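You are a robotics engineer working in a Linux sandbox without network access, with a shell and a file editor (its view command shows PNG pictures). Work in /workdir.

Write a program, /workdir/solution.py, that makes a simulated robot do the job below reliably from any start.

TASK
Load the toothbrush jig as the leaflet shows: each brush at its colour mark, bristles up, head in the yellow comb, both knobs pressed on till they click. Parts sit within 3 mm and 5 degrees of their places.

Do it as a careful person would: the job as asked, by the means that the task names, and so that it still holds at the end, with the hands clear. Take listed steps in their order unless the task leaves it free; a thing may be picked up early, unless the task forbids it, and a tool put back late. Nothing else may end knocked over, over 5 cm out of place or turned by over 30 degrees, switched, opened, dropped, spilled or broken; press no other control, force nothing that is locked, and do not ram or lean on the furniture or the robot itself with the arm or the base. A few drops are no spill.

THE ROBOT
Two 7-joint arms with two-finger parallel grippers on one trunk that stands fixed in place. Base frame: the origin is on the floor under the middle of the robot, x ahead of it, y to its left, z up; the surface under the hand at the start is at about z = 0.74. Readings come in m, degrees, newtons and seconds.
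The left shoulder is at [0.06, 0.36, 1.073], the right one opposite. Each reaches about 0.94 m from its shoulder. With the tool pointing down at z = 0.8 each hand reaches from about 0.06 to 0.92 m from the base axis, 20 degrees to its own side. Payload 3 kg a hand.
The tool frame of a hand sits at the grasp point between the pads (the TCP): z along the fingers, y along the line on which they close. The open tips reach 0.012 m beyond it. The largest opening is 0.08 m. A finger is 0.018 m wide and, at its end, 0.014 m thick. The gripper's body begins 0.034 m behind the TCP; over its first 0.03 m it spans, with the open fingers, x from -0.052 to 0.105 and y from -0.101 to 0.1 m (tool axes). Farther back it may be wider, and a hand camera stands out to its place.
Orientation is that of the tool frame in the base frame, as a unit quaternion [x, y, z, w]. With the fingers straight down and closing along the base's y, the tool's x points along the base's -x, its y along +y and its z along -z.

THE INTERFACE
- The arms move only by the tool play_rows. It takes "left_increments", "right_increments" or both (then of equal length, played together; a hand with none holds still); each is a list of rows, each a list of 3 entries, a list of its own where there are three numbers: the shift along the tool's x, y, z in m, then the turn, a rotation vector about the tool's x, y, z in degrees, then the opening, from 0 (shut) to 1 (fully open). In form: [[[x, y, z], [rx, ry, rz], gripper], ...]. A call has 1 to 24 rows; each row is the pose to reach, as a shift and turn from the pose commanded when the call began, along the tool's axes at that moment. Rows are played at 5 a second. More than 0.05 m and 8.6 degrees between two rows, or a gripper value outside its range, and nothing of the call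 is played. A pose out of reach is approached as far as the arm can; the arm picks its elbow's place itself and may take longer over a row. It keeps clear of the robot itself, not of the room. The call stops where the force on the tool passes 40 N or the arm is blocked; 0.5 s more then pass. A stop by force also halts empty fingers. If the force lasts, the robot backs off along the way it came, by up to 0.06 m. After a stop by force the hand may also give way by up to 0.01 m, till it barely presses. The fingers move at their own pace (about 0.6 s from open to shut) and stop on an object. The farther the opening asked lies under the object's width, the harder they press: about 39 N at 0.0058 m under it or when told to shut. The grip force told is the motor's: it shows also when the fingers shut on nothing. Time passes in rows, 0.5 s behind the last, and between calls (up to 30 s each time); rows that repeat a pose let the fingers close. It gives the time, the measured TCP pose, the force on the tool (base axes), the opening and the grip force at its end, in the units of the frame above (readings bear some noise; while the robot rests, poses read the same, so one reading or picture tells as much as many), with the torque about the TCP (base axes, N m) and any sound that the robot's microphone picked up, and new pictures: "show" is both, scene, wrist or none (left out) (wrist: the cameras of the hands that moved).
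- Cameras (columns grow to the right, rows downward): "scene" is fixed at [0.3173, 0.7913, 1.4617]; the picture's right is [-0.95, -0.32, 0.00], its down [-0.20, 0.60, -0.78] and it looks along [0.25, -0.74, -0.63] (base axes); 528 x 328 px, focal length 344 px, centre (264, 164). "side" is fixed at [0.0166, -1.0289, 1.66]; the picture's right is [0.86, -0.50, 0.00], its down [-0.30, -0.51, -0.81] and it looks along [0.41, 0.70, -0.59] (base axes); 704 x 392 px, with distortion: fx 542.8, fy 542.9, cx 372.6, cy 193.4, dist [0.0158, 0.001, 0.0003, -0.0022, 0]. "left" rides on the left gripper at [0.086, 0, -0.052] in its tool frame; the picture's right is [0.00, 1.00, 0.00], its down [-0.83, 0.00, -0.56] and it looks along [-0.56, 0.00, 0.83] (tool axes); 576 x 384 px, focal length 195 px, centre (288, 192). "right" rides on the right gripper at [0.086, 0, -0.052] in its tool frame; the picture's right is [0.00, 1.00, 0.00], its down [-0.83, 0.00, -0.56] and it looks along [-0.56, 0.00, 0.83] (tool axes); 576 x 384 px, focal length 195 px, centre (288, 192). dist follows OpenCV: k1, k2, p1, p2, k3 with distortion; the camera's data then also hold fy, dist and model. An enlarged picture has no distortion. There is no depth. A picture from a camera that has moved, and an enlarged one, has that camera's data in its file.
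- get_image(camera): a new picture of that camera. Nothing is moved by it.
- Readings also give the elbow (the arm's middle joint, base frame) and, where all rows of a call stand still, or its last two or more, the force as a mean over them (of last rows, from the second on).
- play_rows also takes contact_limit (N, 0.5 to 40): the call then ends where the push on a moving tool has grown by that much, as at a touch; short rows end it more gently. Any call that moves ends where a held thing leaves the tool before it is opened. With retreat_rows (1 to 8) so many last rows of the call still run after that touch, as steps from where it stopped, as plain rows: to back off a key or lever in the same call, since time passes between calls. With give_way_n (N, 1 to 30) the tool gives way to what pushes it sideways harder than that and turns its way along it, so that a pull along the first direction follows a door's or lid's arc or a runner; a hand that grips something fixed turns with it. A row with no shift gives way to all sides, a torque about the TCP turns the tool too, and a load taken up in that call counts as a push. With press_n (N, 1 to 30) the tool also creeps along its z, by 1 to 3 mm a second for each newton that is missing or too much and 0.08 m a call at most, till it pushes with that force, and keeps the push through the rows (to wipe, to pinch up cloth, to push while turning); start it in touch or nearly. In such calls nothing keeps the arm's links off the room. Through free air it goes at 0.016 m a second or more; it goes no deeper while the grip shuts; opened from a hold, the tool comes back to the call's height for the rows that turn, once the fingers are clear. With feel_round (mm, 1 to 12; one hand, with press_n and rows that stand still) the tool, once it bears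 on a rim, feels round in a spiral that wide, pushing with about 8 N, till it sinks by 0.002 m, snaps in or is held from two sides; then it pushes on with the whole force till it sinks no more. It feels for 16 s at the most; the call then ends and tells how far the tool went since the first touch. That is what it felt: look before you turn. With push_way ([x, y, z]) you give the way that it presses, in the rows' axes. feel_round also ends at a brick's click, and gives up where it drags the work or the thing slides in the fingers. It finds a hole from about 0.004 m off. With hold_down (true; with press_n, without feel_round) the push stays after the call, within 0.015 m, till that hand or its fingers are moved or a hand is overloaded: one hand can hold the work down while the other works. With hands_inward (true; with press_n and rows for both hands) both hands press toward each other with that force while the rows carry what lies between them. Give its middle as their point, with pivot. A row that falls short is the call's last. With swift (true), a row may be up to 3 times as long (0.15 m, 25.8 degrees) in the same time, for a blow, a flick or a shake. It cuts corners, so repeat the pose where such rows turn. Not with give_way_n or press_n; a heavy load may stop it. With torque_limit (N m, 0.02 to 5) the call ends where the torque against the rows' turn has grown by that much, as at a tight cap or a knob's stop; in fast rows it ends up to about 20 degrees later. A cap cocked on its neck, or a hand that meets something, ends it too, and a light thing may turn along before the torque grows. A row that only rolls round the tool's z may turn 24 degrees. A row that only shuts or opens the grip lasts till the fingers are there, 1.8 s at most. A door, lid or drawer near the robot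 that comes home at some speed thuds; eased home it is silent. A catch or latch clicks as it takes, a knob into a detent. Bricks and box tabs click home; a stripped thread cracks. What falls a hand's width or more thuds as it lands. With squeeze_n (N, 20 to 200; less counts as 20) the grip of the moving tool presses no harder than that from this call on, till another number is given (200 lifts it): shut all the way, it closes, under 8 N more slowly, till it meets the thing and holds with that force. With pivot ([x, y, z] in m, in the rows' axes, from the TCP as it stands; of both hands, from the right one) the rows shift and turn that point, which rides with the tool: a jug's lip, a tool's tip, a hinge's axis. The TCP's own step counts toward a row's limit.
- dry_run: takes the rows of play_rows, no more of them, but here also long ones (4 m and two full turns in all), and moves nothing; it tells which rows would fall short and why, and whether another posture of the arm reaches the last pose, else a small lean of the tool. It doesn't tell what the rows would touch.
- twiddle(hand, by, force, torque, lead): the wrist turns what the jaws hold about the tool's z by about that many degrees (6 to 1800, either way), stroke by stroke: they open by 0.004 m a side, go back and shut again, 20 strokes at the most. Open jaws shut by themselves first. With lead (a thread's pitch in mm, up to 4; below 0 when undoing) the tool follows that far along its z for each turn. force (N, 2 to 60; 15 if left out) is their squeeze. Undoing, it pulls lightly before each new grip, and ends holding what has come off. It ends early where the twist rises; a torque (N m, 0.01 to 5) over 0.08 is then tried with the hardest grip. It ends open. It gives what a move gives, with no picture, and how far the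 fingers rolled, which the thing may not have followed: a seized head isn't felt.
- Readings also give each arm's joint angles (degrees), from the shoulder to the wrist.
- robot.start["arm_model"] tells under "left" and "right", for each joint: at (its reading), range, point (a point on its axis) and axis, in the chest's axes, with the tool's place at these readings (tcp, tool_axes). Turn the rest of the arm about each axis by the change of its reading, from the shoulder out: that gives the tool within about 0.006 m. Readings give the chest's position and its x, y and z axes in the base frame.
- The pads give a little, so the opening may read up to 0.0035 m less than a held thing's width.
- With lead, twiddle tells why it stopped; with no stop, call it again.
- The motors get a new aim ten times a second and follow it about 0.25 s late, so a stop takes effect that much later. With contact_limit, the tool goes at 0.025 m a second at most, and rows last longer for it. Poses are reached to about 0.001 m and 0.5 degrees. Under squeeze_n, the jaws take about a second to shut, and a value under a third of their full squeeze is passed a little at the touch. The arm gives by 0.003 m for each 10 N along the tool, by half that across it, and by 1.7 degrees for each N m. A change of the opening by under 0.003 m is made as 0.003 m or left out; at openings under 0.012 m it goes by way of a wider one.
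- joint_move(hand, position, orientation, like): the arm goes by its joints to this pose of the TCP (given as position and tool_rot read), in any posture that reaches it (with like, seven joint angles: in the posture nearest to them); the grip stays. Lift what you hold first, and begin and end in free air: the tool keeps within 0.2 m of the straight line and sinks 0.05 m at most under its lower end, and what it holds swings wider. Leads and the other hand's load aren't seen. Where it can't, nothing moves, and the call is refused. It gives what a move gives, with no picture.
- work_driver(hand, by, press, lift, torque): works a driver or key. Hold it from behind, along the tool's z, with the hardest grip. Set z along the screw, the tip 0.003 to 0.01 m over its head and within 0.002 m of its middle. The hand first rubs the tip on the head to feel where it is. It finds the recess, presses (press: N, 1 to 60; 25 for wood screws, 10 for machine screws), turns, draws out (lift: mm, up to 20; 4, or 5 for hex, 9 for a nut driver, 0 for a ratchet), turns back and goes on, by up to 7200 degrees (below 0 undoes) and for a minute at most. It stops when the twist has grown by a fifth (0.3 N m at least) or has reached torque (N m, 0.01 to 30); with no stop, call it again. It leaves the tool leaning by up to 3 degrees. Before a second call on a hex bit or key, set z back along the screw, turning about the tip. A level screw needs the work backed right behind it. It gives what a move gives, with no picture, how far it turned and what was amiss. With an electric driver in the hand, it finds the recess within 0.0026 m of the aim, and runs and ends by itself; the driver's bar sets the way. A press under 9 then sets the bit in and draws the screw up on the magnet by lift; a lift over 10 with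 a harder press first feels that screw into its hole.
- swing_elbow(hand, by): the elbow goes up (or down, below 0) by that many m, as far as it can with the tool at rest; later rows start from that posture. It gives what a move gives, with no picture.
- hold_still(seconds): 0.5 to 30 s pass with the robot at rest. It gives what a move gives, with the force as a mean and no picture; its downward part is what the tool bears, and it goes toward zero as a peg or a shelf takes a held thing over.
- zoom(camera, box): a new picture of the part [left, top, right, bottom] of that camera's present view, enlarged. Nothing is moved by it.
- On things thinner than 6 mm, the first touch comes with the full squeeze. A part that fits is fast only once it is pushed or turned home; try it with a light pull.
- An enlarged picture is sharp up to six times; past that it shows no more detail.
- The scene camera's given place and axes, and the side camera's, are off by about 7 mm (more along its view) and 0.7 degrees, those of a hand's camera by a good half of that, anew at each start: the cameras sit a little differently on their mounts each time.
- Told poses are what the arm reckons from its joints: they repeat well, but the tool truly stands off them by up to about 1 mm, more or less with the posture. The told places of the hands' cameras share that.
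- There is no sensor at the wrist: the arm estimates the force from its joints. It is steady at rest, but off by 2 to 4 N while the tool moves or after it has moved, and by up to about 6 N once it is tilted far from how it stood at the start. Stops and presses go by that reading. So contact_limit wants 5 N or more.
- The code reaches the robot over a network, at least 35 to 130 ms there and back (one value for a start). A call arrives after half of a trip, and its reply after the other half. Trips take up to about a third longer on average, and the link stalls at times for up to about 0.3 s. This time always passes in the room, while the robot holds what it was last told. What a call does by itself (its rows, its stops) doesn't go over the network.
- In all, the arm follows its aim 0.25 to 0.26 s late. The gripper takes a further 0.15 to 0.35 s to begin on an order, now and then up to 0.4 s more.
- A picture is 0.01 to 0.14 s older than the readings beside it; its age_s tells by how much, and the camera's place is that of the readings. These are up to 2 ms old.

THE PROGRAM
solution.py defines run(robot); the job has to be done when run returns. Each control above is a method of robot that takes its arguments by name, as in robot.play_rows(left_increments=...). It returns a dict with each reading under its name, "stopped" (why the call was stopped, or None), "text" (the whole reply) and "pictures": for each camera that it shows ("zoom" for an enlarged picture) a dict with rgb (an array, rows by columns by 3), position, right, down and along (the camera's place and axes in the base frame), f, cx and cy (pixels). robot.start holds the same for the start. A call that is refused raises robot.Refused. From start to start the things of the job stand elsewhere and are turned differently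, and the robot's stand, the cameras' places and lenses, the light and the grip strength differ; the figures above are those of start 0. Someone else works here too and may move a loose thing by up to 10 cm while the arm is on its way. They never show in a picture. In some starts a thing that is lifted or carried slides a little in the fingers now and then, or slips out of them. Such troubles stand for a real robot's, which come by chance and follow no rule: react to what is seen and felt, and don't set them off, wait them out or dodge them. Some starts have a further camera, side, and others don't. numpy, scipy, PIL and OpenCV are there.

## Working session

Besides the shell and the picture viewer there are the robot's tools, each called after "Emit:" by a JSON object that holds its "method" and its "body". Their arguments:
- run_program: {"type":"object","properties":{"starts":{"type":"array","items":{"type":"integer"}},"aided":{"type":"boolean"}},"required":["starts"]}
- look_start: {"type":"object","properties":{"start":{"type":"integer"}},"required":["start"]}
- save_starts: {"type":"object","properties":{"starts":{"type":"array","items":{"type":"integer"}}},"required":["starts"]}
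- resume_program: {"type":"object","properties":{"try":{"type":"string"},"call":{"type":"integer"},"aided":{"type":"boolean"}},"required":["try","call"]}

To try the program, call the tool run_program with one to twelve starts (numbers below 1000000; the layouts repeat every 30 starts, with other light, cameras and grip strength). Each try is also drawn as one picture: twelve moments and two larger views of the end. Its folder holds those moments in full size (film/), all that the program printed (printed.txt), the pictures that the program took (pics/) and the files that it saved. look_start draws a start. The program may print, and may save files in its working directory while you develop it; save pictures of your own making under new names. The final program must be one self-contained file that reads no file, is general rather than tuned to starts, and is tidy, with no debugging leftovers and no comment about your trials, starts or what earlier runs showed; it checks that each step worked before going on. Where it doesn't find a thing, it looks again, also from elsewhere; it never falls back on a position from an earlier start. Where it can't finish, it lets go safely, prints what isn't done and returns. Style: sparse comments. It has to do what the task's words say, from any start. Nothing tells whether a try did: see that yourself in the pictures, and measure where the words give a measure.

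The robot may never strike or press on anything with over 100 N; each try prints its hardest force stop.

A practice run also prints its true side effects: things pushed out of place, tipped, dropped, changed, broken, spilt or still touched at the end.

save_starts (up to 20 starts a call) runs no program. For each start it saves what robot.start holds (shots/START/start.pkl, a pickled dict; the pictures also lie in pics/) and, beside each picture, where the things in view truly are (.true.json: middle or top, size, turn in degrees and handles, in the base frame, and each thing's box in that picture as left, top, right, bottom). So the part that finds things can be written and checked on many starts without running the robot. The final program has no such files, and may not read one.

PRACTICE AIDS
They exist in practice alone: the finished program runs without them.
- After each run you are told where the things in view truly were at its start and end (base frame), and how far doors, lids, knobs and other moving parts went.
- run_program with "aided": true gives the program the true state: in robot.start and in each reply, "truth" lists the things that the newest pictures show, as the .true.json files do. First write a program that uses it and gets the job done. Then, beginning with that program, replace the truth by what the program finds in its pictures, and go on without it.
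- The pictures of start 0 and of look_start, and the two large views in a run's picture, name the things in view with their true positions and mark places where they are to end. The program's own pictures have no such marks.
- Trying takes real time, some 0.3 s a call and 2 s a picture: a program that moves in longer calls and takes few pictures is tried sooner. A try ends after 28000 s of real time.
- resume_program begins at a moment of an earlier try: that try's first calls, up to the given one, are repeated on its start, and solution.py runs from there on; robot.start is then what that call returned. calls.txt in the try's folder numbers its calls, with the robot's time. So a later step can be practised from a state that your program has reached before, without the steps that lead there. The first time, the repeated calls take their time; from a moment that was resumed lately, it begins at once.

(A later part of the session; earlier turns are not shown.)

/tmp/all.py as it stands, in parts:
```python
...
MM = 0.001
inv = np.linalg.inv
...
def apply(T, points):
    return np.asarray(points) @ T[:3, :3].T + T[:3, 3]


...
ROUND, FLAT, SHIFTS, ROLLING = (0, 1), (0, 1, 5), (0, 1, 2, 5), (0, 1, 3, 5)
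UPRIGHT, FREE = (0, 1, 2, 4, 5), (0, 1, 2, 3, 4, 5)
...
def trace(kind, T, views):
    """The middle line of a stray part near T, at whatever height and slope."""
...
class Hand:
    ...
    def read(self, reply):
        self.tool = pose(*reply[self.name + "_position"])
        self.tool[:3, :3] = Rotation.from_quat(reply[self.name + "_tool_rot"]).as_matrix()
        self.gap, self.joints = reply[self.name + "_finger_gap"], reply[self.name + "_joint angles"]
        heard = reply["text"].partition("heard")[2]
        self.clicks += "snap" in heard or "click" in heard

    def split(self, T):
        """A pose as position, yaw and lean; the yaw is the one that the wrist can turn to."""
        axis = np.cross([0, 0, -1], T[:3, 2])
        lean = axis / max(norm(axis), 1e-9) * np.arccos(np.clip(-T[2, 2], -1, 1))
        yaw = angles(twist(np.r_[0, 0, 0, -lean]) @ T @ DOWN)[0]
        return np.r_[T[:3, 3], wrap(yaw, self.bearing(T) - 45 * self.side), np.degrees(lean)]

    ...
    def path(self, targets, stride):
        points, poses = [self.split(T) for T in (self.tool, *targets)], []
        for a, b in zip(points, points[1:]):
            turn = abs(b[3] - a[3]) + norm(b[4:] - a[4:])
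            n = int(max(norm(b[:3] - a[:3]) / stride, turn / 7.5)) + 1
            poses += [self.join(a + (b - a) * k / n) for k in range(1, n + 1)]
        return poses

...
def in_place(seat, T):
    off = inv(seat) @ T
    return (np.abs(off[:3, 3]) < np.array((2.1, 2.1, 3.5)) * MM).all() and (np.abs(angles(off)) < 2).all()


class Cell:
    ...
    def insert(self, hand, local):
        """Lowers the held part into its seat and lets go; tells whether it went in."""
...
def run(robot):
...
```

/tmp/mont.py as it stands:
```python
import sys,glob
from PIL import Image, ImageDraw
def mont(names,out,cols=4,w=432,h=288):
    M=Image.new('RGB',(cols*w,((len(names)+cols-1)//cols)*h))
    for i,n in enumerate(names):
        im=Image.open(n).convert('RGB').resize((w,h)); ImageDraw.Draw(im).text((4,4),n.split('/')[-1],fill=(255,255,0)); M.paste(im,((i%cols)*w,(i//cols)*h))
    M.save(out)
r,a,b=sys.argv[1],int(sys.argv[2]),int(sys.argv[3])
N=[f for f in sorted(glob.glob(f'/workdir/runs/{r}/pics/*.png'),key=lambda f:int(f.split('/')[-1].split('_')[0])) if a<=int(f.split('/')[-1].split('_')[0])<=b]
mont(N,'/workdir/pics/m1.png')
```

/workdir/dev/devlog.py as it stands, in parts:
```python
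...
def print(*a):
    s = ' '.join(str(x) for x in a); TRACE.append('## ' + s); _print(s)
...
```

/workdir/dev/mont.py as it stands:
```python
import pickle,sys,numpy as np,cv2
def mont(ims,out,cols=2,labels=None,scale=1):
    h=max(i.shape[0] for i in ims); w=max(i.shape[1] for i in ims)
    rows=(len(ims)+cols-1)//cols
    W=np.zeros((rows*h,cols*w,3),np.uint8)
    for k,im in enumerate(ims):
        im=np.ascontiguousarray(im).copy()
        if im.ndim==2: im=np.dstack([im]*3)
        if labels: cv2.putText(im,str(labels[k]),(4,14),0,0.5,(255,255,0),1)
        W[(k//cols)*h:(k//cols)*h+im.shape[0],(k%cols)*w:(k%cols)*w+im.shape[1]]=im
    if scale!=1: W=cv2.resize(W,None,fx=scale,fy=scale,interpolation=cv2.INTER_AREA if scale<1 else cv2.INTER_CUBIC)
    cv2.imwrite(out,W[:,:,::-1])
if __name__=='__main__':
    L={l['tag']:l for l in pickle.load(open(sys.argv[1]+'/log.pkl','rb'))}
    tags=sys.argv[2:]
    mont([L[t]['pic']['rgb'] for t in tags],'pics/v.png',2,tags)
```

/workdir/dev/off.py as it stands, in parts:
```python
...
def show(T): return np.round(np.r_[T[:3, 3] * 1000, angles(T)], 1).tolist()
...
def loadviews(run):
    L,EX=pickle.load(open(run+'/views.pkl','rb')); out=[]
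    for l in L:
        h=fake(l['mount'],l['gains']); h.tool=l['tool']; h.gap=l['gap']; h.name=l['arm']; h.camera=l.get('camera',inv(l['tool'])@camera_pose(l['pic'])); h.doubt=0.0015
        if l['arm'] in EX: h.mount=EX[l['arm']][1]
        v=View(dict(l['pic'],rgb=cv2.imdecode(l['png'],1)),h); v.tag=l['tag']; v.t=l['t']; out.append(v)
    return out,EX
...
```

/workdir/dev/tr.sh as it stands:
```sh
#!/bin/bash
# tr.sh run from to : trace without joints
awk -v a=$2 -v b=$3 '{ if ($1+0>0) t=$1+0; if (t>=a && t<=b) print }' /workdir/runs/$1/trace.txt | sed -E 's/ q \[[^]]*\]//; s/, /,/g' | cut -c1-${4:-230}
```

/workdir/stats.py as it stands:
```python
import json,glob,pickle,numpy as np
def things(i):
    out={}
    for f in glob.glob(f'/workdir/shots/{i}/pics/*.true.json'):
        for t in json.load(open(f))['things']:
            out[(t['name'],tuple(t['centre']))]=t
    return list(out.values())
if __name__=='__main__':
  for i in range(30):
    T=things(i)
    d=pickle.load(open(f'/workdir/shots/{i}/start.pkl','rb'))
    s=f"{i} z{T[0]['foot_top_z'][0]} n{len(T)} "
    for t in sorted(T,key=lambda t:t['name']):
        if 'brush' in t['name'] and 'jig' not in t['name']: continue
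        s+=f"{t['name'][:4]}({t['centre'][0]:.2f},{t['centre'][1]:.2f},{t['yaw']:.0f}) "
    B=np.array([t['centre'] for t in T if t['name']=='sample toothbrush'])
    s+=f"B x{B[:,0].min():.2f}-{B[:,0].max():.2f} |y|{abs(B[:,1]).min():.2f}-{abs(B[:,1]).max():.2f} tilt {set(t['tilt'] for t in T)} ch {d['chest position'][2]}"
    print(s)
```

```bash
cd /workdir && cat > dev/offs.py <<'E'
import sys,glob,re,ast,numpy as np
rows=[]
for r in sorted(g for p in sys.argv[1:] for g in glob.glob('/workdir/runs/'+p+'*')):
    try: L=open(r+'/trace.txt').read().split('\n')
    except: continue
    kind=None; aim=False; z=None
    for l in L:
        if not l.startswith('#'): t=l.split()[0] if l else 0; continue
        w=l.split()
        if w[1]=='gauge': kind=w[3]; col=w[2]; g=l
        if w[1]=='aim': aim=True
        if w[1]=='off' and aim and kind=='brush':
            z=ast.literal_eval(l[l.index('['):])[2]; aim=False
        if w[1]=='check' and z is not None and w[3]=='brush':
            rows.append((r[-12:],t,col,z,l[9:],g[9:])); z=None
Z=np.array([r[3] for r in rows]); print(len(Z),np.histogram(Z,[-3,-2,-1.5,-1,-.5,0,.5,1,1.5,2,2.5,9]))
for r in rows:
    if r[3]>1.0: print(*r)
E
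python3 dev/offs.py 03 04 05; dev/tr.sh 050_start102 100 200 200 | grep -n "#" | head -40
```

```text
895 (array([  0,   2,   3,  25, 382, 390,  43,  33,  10,   5,   2]), array([-3. , -2. , -1.5, -1. , -0.5,  0. ,  0.5,  1. ,  1.5,  2. ,  2.5,
        9. ]))
/033_start34 627.0 orange 1.73 orange brush 0.96 [-0.54, 0.4, 0.0, 0.12, -0.0, 0.0] orange brush 0.88 [0.44, -0.05, 0.0, -0.24, 0.0, 0.0]
/033_start42 474.4 orange 1.05 orange brush 0.9 [0.25, 0.08, 0.0, -0.13, -0.0, 0.0] orange brush 0.89 [0.83, 0.05, 0.0, 0.35, 0.0, -0.0]
/033_start43 277.9 white 1.26 white brush 0.93 [0.41, -0.08, 0.0, 0.2, -0.0, 0.0] white brush 0.84 [0.59, -0.54, 0.0, 0.17, -0.0, 0.0]
/033_start44 389.9 orange 2.05 orange brush 0.88 [0.39, -0.33, 0.0, -0.04, -0.0, 0.0] orange brush 0.94 [0.3, 0.18, 0.0, 0.14, 0.0, -0.0]
/034_start57 300.7 pink 1.7 pink brush 0.93 [-0.24, -0.07, 0.0, -0.18, -0.0, 0.0] pink brush 0.9 [-0.2, 0.05, 0.0, -0.01, -0.0, 0.0]
/034_start59 249.7 white 1.32 white brush 0.87 [-0.52, -0.05, 0.0, 0.41, -0.0, 0.0] white brush 0.69 [1.0, 0.4, 0.0, 0.3, 0.0, -0.0]
/035_start61 1082.1 white 1.22 white brush 0.95 [0.6, 0.48, 0.0, 0.12, -0.0, 0.0] white brush 0.86 [1.19, -0.35, -0.46, 0.37, -1.55, -0.01]
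/035_start61 1231.9 orange 1.98 orange brush 0.88 [1.26, -0.07, 0.0, 0.02, -0.0, 0.0] orange brush 0.88 [1.4, -0.59, -1.08, 0.01, 0.93, 0.0]
/035_start62 590.9 white 1.1 white brush 0.83 [-1.32, 0.47, 0.0, 0.07, -0.0, 0.0] white brush 0.65 [1.72, -0.66, -0.0, 0.04, 0.0, -0.0]
/035_start62 628.4 pink 1.26 pink brush 0.92 [-1.49, -0.09, 0.0, 0.4, -0.0, 0.0] pink brush 0.85 [0.77, -0.28, 0.0, -0.11, -0.0, -0.0]
/035_start63 402.8 green 1.41 green brush 0.85 [-1.43, -0.03, 0.0, 0.3, -0.0, 0.0] green brush 0.87 [1.62, -0.06, 0.46, -0.05, -4.33, 0.0]
/036_start70 679.5 pink 1.16 pink brush 0.9 [0.69, 0.63, 0.0, -0.37, -0.0, 0.0] pink brush 0.84 [0.35, 0.23, 0.0, -0.16, 0.0, 0.0]
/036_start71 1128.0 white 1.22 white brush 0.85 [0.56, -0.02, 0.0, -0.02, -0.0, 0.0] white brush 0.81 [-1.92, 0.12, -5.44, -0.1, 14.75, 0.0]
/036_start71 1143.3 white 1.13 white brush 0.9 [1.0, 0.51, 0.0, -0.24, -0.0, 0.0] white brush 0.72 [0.66, 0.21, -0.0, 0.04, -0.0, 0.0]
/037_start62 715.8 green 1.51 green brush 0.88 [0.26, 1.0, 0.0, 0.13, -0.0, 0.0] green brush 0.82 [0.6, -0.41, 0.0, 0.25, 0.0, -0.0]
/037_start62 822.3 white 1.3 white brush 0.82 [-0.58, 0.16, 0.0, 0.59, -0.0, 0.0] white brush 0.77 [0.3, -0.55, 0.0, 0.08, -0.0, -0.0]
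/037_start66 611.4 pink 1.28 pink brush 0.85 [-0.94, 1.21, 0.0, 0.89, -0.0, 0.0] pink brush 0.9 [-0.06, 0.04, 0.0, 0.08, -0.0, 0.0]
/037_start67 1009.7 orange 1.07 orange brush 0.91 [0.02, 0.03, 0.0, 0.07, -0.0, 0.0] orange brush 0.91 [1.2, -0.09, 0.0, -0.35, 0.0, 0.0]
/037_start69 1038.0 orange 1.29 orange brush 0.87 [-0.26, 0.17, 0.0, 0.31, -0.0, 0.0] orange brush 0.86 [0.21, 0.02, 0.0, -0.01, -0.0, 0.0]
/037_start70 710.3 pink 1.55 pink brush 0.9 [0.77, -0.17, 0.0, -0.19, -0.0, 0.0] pink brush 0.81 [-0.59, 0.32, -7.96, 0.23, 14.2, 0.05]
/037_start70 2562.9 orange 1.22 orange brush 0.8 [-0.13, -0.39, 0.0, 0.33, -0.0, 0.0] orange brush 0.77 [0.73, 0.46, 0.0, 0.12, -0.0, 0.0]
/037_start71 989.5 white 1.55 white brush 0.94 [0.12, -0.33, 0.0, 0.13, -0.0, 0.0] white brush 0.85 [-0.34, -0.21, 0.0, -0.48, -0.0, 0.0]
/038_start69 1862.6 white 1.3 white brush 0.95 [0.1, 0.47, 0.0, -0.37, -0.0, 0.0] white brush 0.84 [0.01, -0.28, 0.0, -0.05, -0.0, 0.0]
/038_start70 1088.3 orange 1.09 orange brush 0.91 [0.51, 0.63, 0.0, 0.02, -0.0, 0.0] orange brush 0.86 [0.28, -0.45, 0.0, -0.06, 0.0, -0.0]
/038_start70 1131.0 orange 1.41 orange brush 0.82 [-0.57, 0.76, 0.0, -0.22, -0.0, 0.0] orange brush 0.82 [0.75, -0.12, 0.93, 0.76, -1.93, -0.0]
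/038_start77 680.6 pink 2.17 pink brush 0.92 [-0.16, 0.13, 0.0, 0.24, -0.0, 0.0] pink brush 0.86 [1.33, 0.21, -0.0, -0.22, 0.0, -0.0]
/039_start78 297.8 green 2.33 green brush 0.88 [-0.25, 0.15, 0.0, -0.16, -0.0, 0.0] green brush 0.82 [1.68, -0.13, 0.0, 0.89, 0.0, -0.0]
/039_start80 660.8 green 1.16 green brush 0.88 [-0.07, 0.13, 0.0, -0.48, -0.0, 0.0] green brush 0.81 [-0.01, -0.36, 0.0, 0.03, -0.0, 0.0]
/039_start80 956.2 white 1.08 white brush 0.92 [-0.06, 0.74, 0.0, -0.32, -0.0, 0.0] white brush 0.75 [-0.07, -0.28, 0.0, -0.01, 0.0, 0.0]
/039_start81 3534.3 orange 1.06 orange brush 0.85 [0.02, 0.07, 0.0, -0.0, -0.0, 0.0] orange brush 0.81 [-0.42, 0.12, -0.0, 0.27, 0.0, -0.0]
/039_start83 1036.3 green 2.68 pink brush 0.87 [0.62, 0.47, 0.0, 0.11, -0.0, 0.0] green brush 0.88 [0.11, -0.12, -1.02, -0.12, -0.73, 0.0]
/040_start84 494.6 green 1.83 green brush 0.89 [0.02, 0.67, 0.0, 0.06, -0.0, 0.0] green brush 0.78 [0.47, -0.31, 0.0, -0.11, -0.0, 0.0]
/040_start84 933.2 white 1.82 white brush 0.95 [1.93, -0.16, -2.39, 0.13, -3.19, -0.0] white brush 0.81 [-2.4, -0.07, 4.31, 0.11, 1.93, 0.0]
/040_start86 803.7 white 1.13 white brush 0.84 [0.53, -0.55, 0.0, 0.02, -0.0, 0.0] white brush 0.71 [0.87, 0.09, 0.0, -0.26, -0.0, 0.0]
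/040_start86 1989.0 white 1.15 white brush 0.94 [3.35, 0.36, -3.52, -0.33, -3.2, 0.01] white brush 0.79 [-2.0, 0.3, 4.2, -0.31, -0.39, -0.01]
/040_start87 1523.1 white 1.27 white brush 0.97 [3.18, -0.17, -2.81, -0.39, -3.38, 0.01] white brush 0.82 [-2.04, -0.26, 4.1, 0.4, -0.1, 0.0]
/040_start87 1538.0 white 1.18 white brush 0.89 [0.76, -0.62, 0.0, -0.06, -0.0, 0.0] white brush 0.83 [-2.09, -0.15, 3.97, 0.07, 1.48, -0.0]
/040_start87 1965.6 white 1.32 white brush 0.88 [0.33, 0.47, 0.0, -0.11, -0.0, 0.0] white brush 0.86 [-1.56, -0.22, 3.36, 0.24, 0.63, -0.0]
/040_start89 742.6 green 1.3 green brush 0.87 [0.22, -0.15, 2.44, 0.03, -4.24, -0.0] green brush 0.79 [0.5, -0.09, 1.05, -0.03, -4.54, -0.01]
/040_start89 962.8 green 1.67 green brush 0.86 [0.72, -0.45, 2.49, 0.37, -4.15, -0.0] green brush 0.77 [0.31, -0.03, 1.29, -0.13, -5.04, -0.01]
/040_start89 1073.7 green 1.52 green brush 0.86 [0.56, -0.46, 2.69, -0.22, -4.08, -0.0] green brush 0.8 [0.57, -0.22, 0.77, -0.37, -4.98, -0.0]
/040_start89 1813.9 green 1.03 green brush 0.89 [0.9, -0.35, 0.0, -0.41, -0.0, 0.0] green brush 0.8 [1.04, 0.46, 0.0, 0.46, -0.0, -0.0]
/040_start89 2513.5 orange 2.63 green brush 0.9 [-0.36, 0.73, 0.0, -0.5, -0.0, 0.0] orange brush 0.89 [-0.17, 0.92, 0.0, 0.64, 0.0, 0.0]
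042_start103 270.6 green 2.25 green brush 0.78 [3.29, -0.01, 0.0, 0.17, -0.0, 0.0] green brush 0.81 [0.3, -0.24, 0.0, -0.06, -0.0, -0.0]
048_start106 443.6 orange 1.34 orange brush 0.84 [0.21, 0.37, -0.0, 0.14, -0.0, 0.7] orange brush 0.85 [0.57, -0.01, 0.0, -0.01, -0.0, 0.0]
049_start109 356.8 green 1.12 green brush 0.81 [0.08, 0.13, -0.0, 0.45, 0.0, -0.1] green brush 0.75 [0.93, -0.12, -0.0, -0.01, -0.0, -0.0]
049_start113 921.0 pink 1.16 pink brush 0.84 [-0.47, 0.53, -0.0, 0.0, 0.0, -1.6] pink brush 0.91 [0.32, 0.28, 0.0, 0.16, 0.0, -0.0]
049_start116 274.2 white 1.31 white brush 0.88 [0.69, 0.08, -0.0, 0.04, 0.0, -1.4] white brush 0.67 [0.28, -0.23, 0.0, 0.15, 0.0, -0.0]
050_start102 190.4 green 2.0 green brush 0.86 [-2.55, 0.42, -0.01, 0.35, 0.0, -3.9] green brush 0.83 [-0.37, 0.14, 1.19, 0.37, -4.72, -0.01]
5:#  check blue comb 0.89 [0.7,-0.39,0.0,-0.2,-0.0,0.0]
6:#  relay yellow comb right -132 0 0 0 0.026 [420.0,50.45,739.95,90.0,-0.0,0.0]
8:#  sight yellow comb 0.94 [811.55,18.97,739.73,90.04,-0.0,0.0] [0.51,-0.22,0.0,-0.14,-0.0,0.0]
13:#  gauge yellow comb 0.93 [-0.6,-0.06,0.0,-0.04,-0.0,0.0]
16:#  gauge yellow comb 0.92 [-0.09,-0.3,-10.91,-0.19,4.31,-0.0]
19:#  off [0.95,-0.44,-0.32,-0.0,-0.22,0.02]
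23:#  direct yellow comb left 0 0 0 0.026
26:#  sight yellow comb 0.93 [420.51,49.43,740.17,90.2,-0.0,0.0] [-1.01,-0.51,0.0,0.2,-0.0,0.0]
32:#  gauge yellow comb 0.86 [-2.26,0.12,-1.35,0.06,1.35,0.0]
34:#  gauge yellow comb 0.87 [-0.04,-0.09,0.0,0.1,-0.0,0.0]
35:#  aim 0.73 [-0.18,-0.25,0.22,-0.02,-0.0,0.0]
38:#  off [0.77,-1.2,2.36,-0.25,-0.35,-0.32]
40:#  off [-0.73,-0.36,2.16,-0.09,-0.35,-0.16]
45:#  check yellow comb 0.91 [-1.14,-0.5,0.0,-0.06,-0.0,0.0]
46:#  direct green brush left -15 0 0 0.025
49:#  sight green brush 0.93 [382.07,375.09,740.17,168.52,-0.0,0.0] [-0.86,0.37,0.0,0.14,-0.0,0.0]
57:#  gauge green brush 0.87 [0.08,-0.08,0.0,-0.15,0.0,0.0]
58:#  aim 0.74 [-0.53,0.03,0.0,-0.13,-0.0,0.0]
61:#  off [0.12,-0.28,2.55,0.14,0.18,-0.12]
64:#  gauge green brush 0.83 [-0.37,0.14,1.19,0.37,-4.72,-0.01]
65:#  aim 0.71 [-0.94,-0.57,0.0,-0.19,-0.0,0.0]
68:#  off [0.53,0.48,2.0,0.21,0.09,0.31]
74:#  TRUTH green left 37 0.86 -3.9 4 [4]
75:#  check green brush 0.86 [-2.55,0.42,-0.01,0.35,0.0,-3.9]
```

```bash
cd /workdir && cat dev/off.py | head -50; nproc; cat > dev/rt.py <<'E'
import sys; sys.path.insert(0,'/workdir/dev')
from off import *
from multiprocessing import Pool
def work(run):
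    rows=[]
    try: V,EX=loadviews(run); F=EX['fits']
    except Exception as e: return rows
    done=set()
    for i,f in enumerate(F[:-1]):
        if f['kind'].endswith(' brush') and tuple(f['freedom'])==FLAT and tuple(f['reaches'])==(5,2.5,1.2) and len(f['own'][0])==1 and abs(f['T'][2,3]-0.766)<0.003 and len(f['views'])==1 and f['views'][0] not in done:
            g=F[i+1]
            if g['views']!=f['views'] or tuple(g['freedom'])!=UPRIGHT: continue
            done.add(f['views'][0]); T=f['T']
            ends=apply(inv(T)@g['S'],[(-0.0485,0,0),(0.0485,0,0)])[:,2]/MM
            rows.append((run[14:],i,f['kind'],f['t'],round(float(f['a']),2),round(float(g['a']),2),show(inv(T)@f['S'])[:2],show(inv(T)@g['S'])[:5],np.round(ends,1).tolist(),bool(in_place(T,f['S'])),bool(in_place(T,g['S']))))
    return rows
if __name__=='__main__':
    runs=[r for p in sys.argv[1:] for r in sorted(glob.glob('/workdir/runs/'+p+'*'))]
    R=[r for rows in Pool(2).map(work,runs,1) for r in rows]
    pickle.dump(R,open('/tmp/tilts.pkl','wb')); print(len(R))
    for r in R:
        if r[5]>r[4]+0.0 and not r[10] and min(r[8])>-1.5: print(*r)
E
time python3 dev/rt.py 035 036 037 038 039 04 05
```

```text
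"""offline helpers"""
import sys,glob,pickle,types,time,json
sys.path.insert(0,'/workdir/dev'); sys.path.insert(0,'/workdir')
from mont import mont
src=''.join(open(f).read() for f in sorted(glob.glob('/workdir/dev/p[0-9]*.py')))
exec(compile(src,'/tmp/all.py','exec'),globals()); open('/tmp/all.py','w').write(src)
np.set_printoptions(precision=3,suppress=True,linewidth=170)
NOTES=[]
def note(*a): NOTES.append(' '.join(str(x) for x in a))
def show(T): return np.round(np.r_[T[:3, 3] * 1000, angles(T)], 1).tolist()
def fake(mount=None,gains=None):
    return types.SimpleNamespace(mount=np.eye(4) if mount is None else mount,gains=np.ones(3,np.float32) if gains is None else gains,doubt=0.004,tool=np.eye(4),gap=0.08)
def mkview(l,hand):
    T=np.eye(4); T[:3,:3]=Rotation.from_quat(l['q']).as_matrix(); T[:3,3]=l['p']
    hand.tool=T; hand.gap=l['gap']; v=View(l['pic'],hand); v.tag=l.get('tag'); return v
def draw(view,outline,T,obstacles=None,reach=0.0012,k=1,im=None):
    if im is None: im=cv2.resize(view.rgb,None,fx=k,fy=k,interpolation=cv2.INTER_CUBIC)
    e=view.edges(T,outline,reach,obstacles); px=view.project(apply(T,e.points))[0]; ok=e.agreeing(T)
    for p,o in zip(px,ok): cv2.circle(im,tuple(np.round(((p+0.5)*k-0.5)*8).astype(int)),6,(0,255,0) if o else (255,0,255),-1,shift=3)
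    return im
def loadviews(run):
    L,EX=pickle.load(open(run+'/views.pkl','rb')); out=[]
    for l in L:
        h=fake(l['mount'],l['gains']); h.tool=l['tool']; h.gap=l['gap']; h.name=l['arm']; h.camera=l.get('camera',inv(l['tool'])@camera_pose(l['pic'])); h.doubt=0.0015
        if l['arm'] in EX: h.mount=EX[l['arm']][1]
        v=View(dict(l['pic'],rgb=cv2.imdecode(l['png'],1)),h); v.tag=l['tag']; v.t=l['t']; out.append(v)
    return out,EX
from stats import things
def truthkind(t):
    return {'handle comb':COMBS['blue'],'neck comb':COMBS['yellow'],'keeper bar':BAR,'push knob':KNOB}.get(t['name'])
STOCK=[(COMBS['blue'],1),(COMBS['yellow'],1),(BAR,1),(KNOB,2),(BRUSHES['green'],2),(BRUSHES['pink'],2),(BRUSHES['orange'],2),(BRUSHES['white'],4)]

KINDS={k.name+(str(n) if n else ''):k for b in [*BRUSHES.values(), *COMBS.values(), BAR, KNOB] for n,k in enumerate(b.stances)}
def unbox(d):
    if d is None: return None
    b=Boxes.__new__(Boxes); b.__dict__.update(d); return b
def fitlist(EX,kind=None):
    return [(i,f) for i,f in enumerate(EX['fits']) if kind is None or kind in f['kind']]
def fitargs(V,f):
    vs=[V[i] for i in f['views']]
    for v,o in zip(vs,f.get('own',[])): v.own=o
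    return (KINDS[f['kind']].outline if f['kind'] in KINDS else f.get('outline')),vs,unbox(f['obstacles'])
2
2012
037_start67 784 white brush 2098.8 0.68 0.79 [-5.7, -0.1] [-5.6, 0.1, 2.5, -0.2, 2.7] [4.7, 0.2] False False
037_start70 1129 white brush 2685.3 0.8 0.82 [0.2, -0.4] [0.5, -0.3, 1.0, 0.1, -2.9] [-1.4, 3.4] True False
037_start70 1153 white brush 2754.3 0.75 0.78 [0.2, -0.0] [0.5, -0.1, 1.0, 0.2, -2.1] [-0.8, 2.8] True False
038_start73 384 white brush 830.2 0.91 0.93 [0.2, 0.7] [0.4, 0.6, 0.8, 0.1, -2.3] [-1.2, 2.7] True False
039_start80 502 pink brush 1232.9 0.89 0.9 [0.9, 2.4] [0.7, 2.4, -0.7, 0.2, -0.1] [-0.8, -0.6] False False
039_start80 757 green brush 1856.9 0.88 0.89 [-0.3, 1.4] [-0.1, 1.4, 0.6, 0.2, 2.3] [2.6, -1.3] True False
039_start83 339 green brush 938.6 0.87 0.88 [-0.8, 2.2] [-0.8, 2.2, -0.9, 0.6, -0.1] [-0.9, -0.8] False False
040_start86 645 white brush 2005.0 0.94 0.96 [-2.3, -0.2] [-2.1, -0.2, -0.2, -0.1, -0.4] [-0.6, 0.2] False False
040_start87 573 orange brush 1924.0 0.84 0.86 [3.7, 1.0] [4.1, 1.0, -0.5, -0.3, -0.9] [-1.3, 0.3] False False
040_start87 593 orange brush 1975.6 0.9 0.91 [2.7, 0.3] [2.8, 0.3, 0.1, 0.4, -0.0] [0.1, 0.1] False False
040_start88 516 orange brush 1650.0 0.91 0.92 [2.5, -0.0] [2.5, -0.0, -0.7, 0.4, -0.9] [-1.4, 0.0] False False
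040_start89 291 green brush 742.6 0.78 0.87 [3.2, -0.2] [0.2, -0.1, 2.4, 0.0, -4.2] [-1.2, 6.0] False False
040_start89 468 green brush 962.8 0.76 0.86 [3.6, -0.5] [0.7, -0.4, 2.5, 0.4, -4.1] [-1.0, 6.0] False False
040_start89 560 green brush 1073.7 0.75 0.86 [3.6, -0.6] [0.6, -0.5, 2.7, -0.2, -4.1] [-0.8, 6.1] False False
040_start89 1088 pink brush 2340.3 0.83 0.85 [-0.2, 2.5] [-0.2, 2.5, -0.4, -0.0, 0.3] [-0.2, -0.7] False False
040_start89 1180 green brush 2640.6 0.89 0.9 [-3.4, -0.0] [-3.8, -0.0, 0.6, 0.1, 1.4] [1.8, -0.6] False False
042_start103 130 green brush 270.6 0.78 0.83 [3.3, -0.0] [0.1, -0.1, 2.3, 0.1, -4.1] [-1.2, 5.8] False False
042_start110 264 white brush 705.2 0.88 0.91 [-1.0, 0.4] [-1.0, 0.5, 0.6, -0.5, -2.0] [-1.1, 2.4] True False
048_start104 110 white brush 235.8 0.6 0.78 [0.7, -1.3] [6.9, -1.5, 3.0, -0.9, -2.7] [0.7, 5.3] True False
049_start104 194 white brush 482.3 0.84 0.85 [-1.9, 1.3] [-2.9, 1.3, -0.9, 0.1, 0.2] [-0.7, -1.0] True False
049_start110 202 white brush 509.0 0.9 0.93 [0.6, -0.6] [0.4, -0.6, 1.3, -0.3, -2.9] [-1.1, 3.8] True False
049_start110 268 white brush 673.5 0.88 0.91 [-0.1, -0.2] [-0.2, -0.3, 1.0, -0.9, -2.2] [-0.8, 2.9] True False
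050_start102 84 green brush 190.4 0.85 0.89 [-2.5, 0.4] [-0.2, 0.4, 2.7, 0.3, -3.2] [-0.0, 5.5] False False
050_start102 105 green brush 213.8 0.89 0.9 [-3.9, 0.1] [-4.2, 0.1, 0.7, -0.2, 1.5] [2.0, -0.6] False False
050_start116 196 white brush 483.8 0.7 0.72 [2.3, 2.2] [2.4, 2.2, 0.0, -0.1, 0.6] [0.6, -0.5] False False
050_start119 172 white brush 436.6 0.92 0.94 [0.1, 1.0] [0.4, 1.0, 1.3, -0.1, -3.0] [-1.2, 3.9] True False
050_start119 250 white brush 682.5 0.93 0.94 [0.1, -1.0] [0.3, -1.0, 0.8, 0.2, -2.1] [-1.0, 2.5] True False
real	0m34.655s
user	1m0.980s
sys	0m3.547s
```

```bash
cd /workdir && dev/tr.sh 040_start89 690 1130 170 | grep "#" | head -70; echo; dev/tr.sh 042_start103 230 330 170 | grep "#" | head -30
```

```text
#  sight yellow comb 0.85 [500.93,48.97,740.49,90.01,-0.0,0.0] [0.15,-0.75,0.0,0.02,-0.0,0.0]
#  gauge yellow comb 0.8 [-1.88,-0.14,-1.17,-0.22,0.78,-0.0]
#  gauge yellow comb 0.82 [-0.01,-0.06,-0.0,0.03,-0.0,0.0]
#  aim 0.75 [-0.21,0.02,0.81,0.07,-0.0,0.0]
#  off [-0.02,-0.62,1.9,-0.16,-0.37,-0.18]
#  off [0.41,-0.74,1.9,-0.24,-0.13,-0.26]
#  check yellow comb 0.9 [-0.0,-1.03,0.0,-0.16,-0.0,0.0]
#  direct green brush left -15 0 0 0.025
#  sight green brush 0.91 [342.07,234.76,740.49,-127.72,-0.0,0.0] [0.66,0.07,0.0,-0.08,-0.0,0.0]
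#  gauge green brush 0.79 [0.93,0.23,0.0,-0.03,0.0,0.0]
#  aim 0.72 [0.85,0.72,0.0,0.36,-0.0,0.0]
#  off [0.67,0.49,2.8,0.23,-0.34,0.2]
#  gauge green brush 0.79 [0.5,-0.09,1.05,-0.03,-4.54,-0.01]
#  aim 0.72 [0.85,0.65,0.0,0.34,-0.0,0.0]
#  off [0.65,-0.05,1.3,-0.05,-0.23,-0.02]
#  check green brush 0.87 [0.22,-0.15,2.44,0.03,-4.24,-0.0]
#  gauge green brush 0.75 [1.43,0.37,0.0,-0.08,-0.0,-0.0]
#  aim 0.56 [1.0,0.53,0.0,0.33,-0.0,0.0]
#  off [0.3,-0.31,4.99,-0.14,0.23,-0.26]
#  gauge green brush 0.75 [-0.12,-0.1,0.0,-0.14,-0.0,0.0]
#  aim 0.61 [1.11,0.27,0.0,0.29,-0.0,0.0]
#  off [0.79,0.03,3.85,-0.21,-0.12,0.13]
## Looking again: the green brush did not go in.
#  gauge green brush 0.78 [4.92,-0.39,-5.2,0.23,-0.98,-0.0]
#  gauge green brush 0.81 [-1.46,-0.39,0.0,0.3,-0.0,0.0]
#  off [-0.62,0.24,-1.86,0.12,-0.18,0.02]
#  red bar 1.0 0.93 [877.9,49.98,740.4,89.89,-0.0,0.0]
#  green brush 0.8899999856948853 0.58 [498.16,105.57,740.4,-89.56,-0.0,0.0]
#  green brush 0.8399999737739563 0.82 [476.25,-257.61,740.4,-116.58,-0.0,0.0]
#  pink brush 0.8799999952316284 0.51 [657.18,439.75,740.4,99.22,-0.0,0.0]
#  pink brush 0.8399999737739563 0.49 [842.84,-361.6,740.4,-131.04,-0.0,0.0]
#  orange brush 0.9599999785423279 0.74 [660.4,-224.63,740.4,-82.39,-0.0,0.0]
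#  orange brush 0.9399999976158142 0.45 [744.91,345.43,740.4,-79.85,-0.0,0.0]
#  white brush 1.0499999523162842 0.87 [738.32,-297.38,740.4,99.76,-0.0,0.0]
#  white brush 1.0099999904632568 0.76 [531.56,414.46,740.4,57.82,-0.0,0.0]
#  white brush 0.9700000286102295 0.79 [603.38,-332.88,740.4,89.24,-0.0,0.0]
#  white brush 0.8999999761581421 0.79 [845.79,406.73,740.4,-70.5,-0.0,0.0]
#  brass knob 1.0 0.8 [540.12,272.68,740.4,0.0,-0.0,0.0]
#  brass knob 0.949999988079071 0.76 [384.97,-186.59,740.4,0.0,-0.0,0.0]
#  unwind right [5.6,21.4,-31.6,111.7,14.1,50.4,-33.2]
#  trace [498.56,106.07,742.55,-90.02,-2.91,0.01]
#  recognise [(0,0.88,[740.0,-90.0,-0.0,0.0]),(0,0.88,[742.0,-90.0,-0.0,-2.0]),(3,0.84,[738.0,-90.0,3.0,-1.0]),(3,0.81,[740.0,-89.0,-0.0,0.0]),(2,0.69,[740.0,-90.0,-0.0,0
#  examine green brush [0.0,-0.0,0.0] 0.8822 [499.19,106.44,740.49,-89.57,0.0,0.0]
#  direct green brush left -15 0 0 0.025
#  sight green brush 0.91 [499.19,106.2,740.49,-89.45,-0.0,0.0] [0.24,-0.0,0.0,0.12,-0.0,0.0]
#  gauge green brush 0.78 [0.82,0.35,0.0,0.48,0.0,-0.0]
#  aim 0.71 [0.72,0.56,0.0,0.29,-0.0,0.0]
#  off [0.57,0.08,5.38,-0.2,-0.28,0.18]
#  gauge green brush 0.79 [0.69,-0.23,0.67,-0.51,-5.18,0.0]
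#  aim 0.72 [0.75,0.69,0.0,0.34,-0.0,0.0]
#  off [0.87,0.39,3.68,0.06,-0.11,-0.06]
## Looking again: the green brush did not go in.
#  gauge green brush 0.72 [-0.84,-0.13,0.0,-0.52,-0.0,-0.0]
#  gauge green brush 0.87 [0.92,-0.12,2.12,0.48,-5.97,-0.02]
#  off [0.11,-0.06,-0.47,0.28,0.04,-0.04]
#  red bar 1.0 0.93 [877.62,49.84,740.4,89.76,-0.0,0.0]
#  green brush 0.9200000166893005 0.57 [499.17,100.33,740.4,-90.0,-0.0,0.0]
#  green brush 0.8500000238418579 0.83 [476.41,-257.59,740.4,-116.62,-0.0,0.0]
#  pink brush 0.8899999856948853 0.49 [657.49,440.04,740.4,99.29,-0.0,0.0]
#  pink brush 0.8299999833106995 0.5 [843.57,-361.57,740.4,-131.08,-0.0,0.0]
#  orange brush 0.9599999785423279 0.47 [745.35,345.84,740.4,-80.11,-0.0,0.0]
#  orange brush 0.9599999785423279 0.72 [660.76,-224.94,740.4,-82.19,-0.0,0.0]
#  white brush 1.0399999618530273 0.87 [738.67,-297.48,740.4,99.75,-0.0,0.0]
#  white brush 1.0199999809265137 0.89 [603.74,-333.05,740.4,89.37,-0.0,0.0]
#  white brush 1.0099999904632568 0.78 [531.33,414.3,740.4,57.83,-0.0,0.0]
#  white brush 0.9100000262260437 0.75 [846.16,406.53,740.4,-70.78,-0.0,0.0]
#  brass knob 1.0 0.8 [540.72,273.02,740.4,0.0,-0.0,0.0]
#  brass knob 0.9800000190734863 0.76 [384.98,-186.87,740.4,0.0,-0.0,0.0]
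#  direct green brush left -15 0 0 0.025
#  sight green brush 0.9 [500.19,101.11,740.49,-89.79,-0.0,0.0] [-0.77,1.02,0.0,0.21,-0.0,0.0]

#  gauge yellow comb 0.82 [-2.88,0.1,-1.18,-0.15,1.42,-0.0]
#  gauge yellow comb 0.81 [0.04,0.06,0.0,-0.03,0.0,0.0]
#  aim 0.9 [-0.65,-0.31,0.13,-0.04,-0.0,0.0]
#  off [0.62,-0.4,2.1,0.12,-0.24,-0.1]
#  off [0.52,-0.7,2.1,0.12,-0.24,-0.1]
#  check yellow comb 0.91 [0.7,-1.02,0.0,0.12,-0.0,0.0]
#  direct green brush left -15 0 0 0.025
#  sight green brush 0.92 [496.01,268.87,739.65,-128.66,-0.0,0.0] [0.56,-0.94,0.0,0.81,-0.0,0.0]
#  gauge green brush 0.81 [0.3,-0.24,0.0,-0.06,-0.0,-0.0]
#  aim 0.76 [0.76,0.01,0.0,0.26,-0.0,0.0]
#  off [0.29,0.12,2.25,0.01,0.19,0.16]
#  check green brush 0.78 [3.29,-0.01,0.0,0.17,-0.0,0.0]
#  gauge green brush 0.83 [-3.67,0.38,2.24,-0.07,-6.62,-0.02]
#  aim 0.62 [1.89,-0.16,0.0,0.57,-0.0,0.0]
#  off [0.19,0.24,5.36,0.26,-0.05,-0.04]
#  gauge green brush 0.91 [0.69,-0.38,-2.09,0.46,-6.24,-0.0]
#  aim 0.67 [1.01,-0.62,0.0,0.22,-0.0,0.0]
#  off [0.72,0.36,-0.06,-0.03,0.14,-0.24]
#  check green brush 0.9 [-0.57,-0.23,0.0,0.46,-0.0,0.0]
#  direct green brush left -8 0 0 0.025
#  sight green brush 0.92 [420.77,-310.59,739.65,-80.6,-0.0,0.0] [-0.1,0.73,0.0,0.1,-0.0,0.0]
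#  gauge green brush 0.86 [0.12,-0.3,0.0,-0.15,0.0,0.0]
#  aim 0.88 [0.71,-0.3,0.0,0.15,-0.0,0.0]
#  off [0.09,0.54,0.07,-0.28,0.18,-0.1]
#  check green brush 0.88 [-0.32,0.76,0.0,-0.19,-0.0,0.0]
#  direct pink brush left -22 0 0 0.025
#  sight pink brush 0.82 [674.19,374.18,739.65,90.63,-0.0,0.0] [-0.28,-0.29,0.0,-1.47,-0.0,0.0]
#  unwind left [-8.0,44.9,31.9,102.8,-33.8,41.9,-137.4]
#  gauge pink brush 0.89 [-0.03,0.39,-0.0,0.31,0.0,0.0]
#  aim 0.57 [-0.68,0.42,0.0,-0.43,-0.0,0.0]
```

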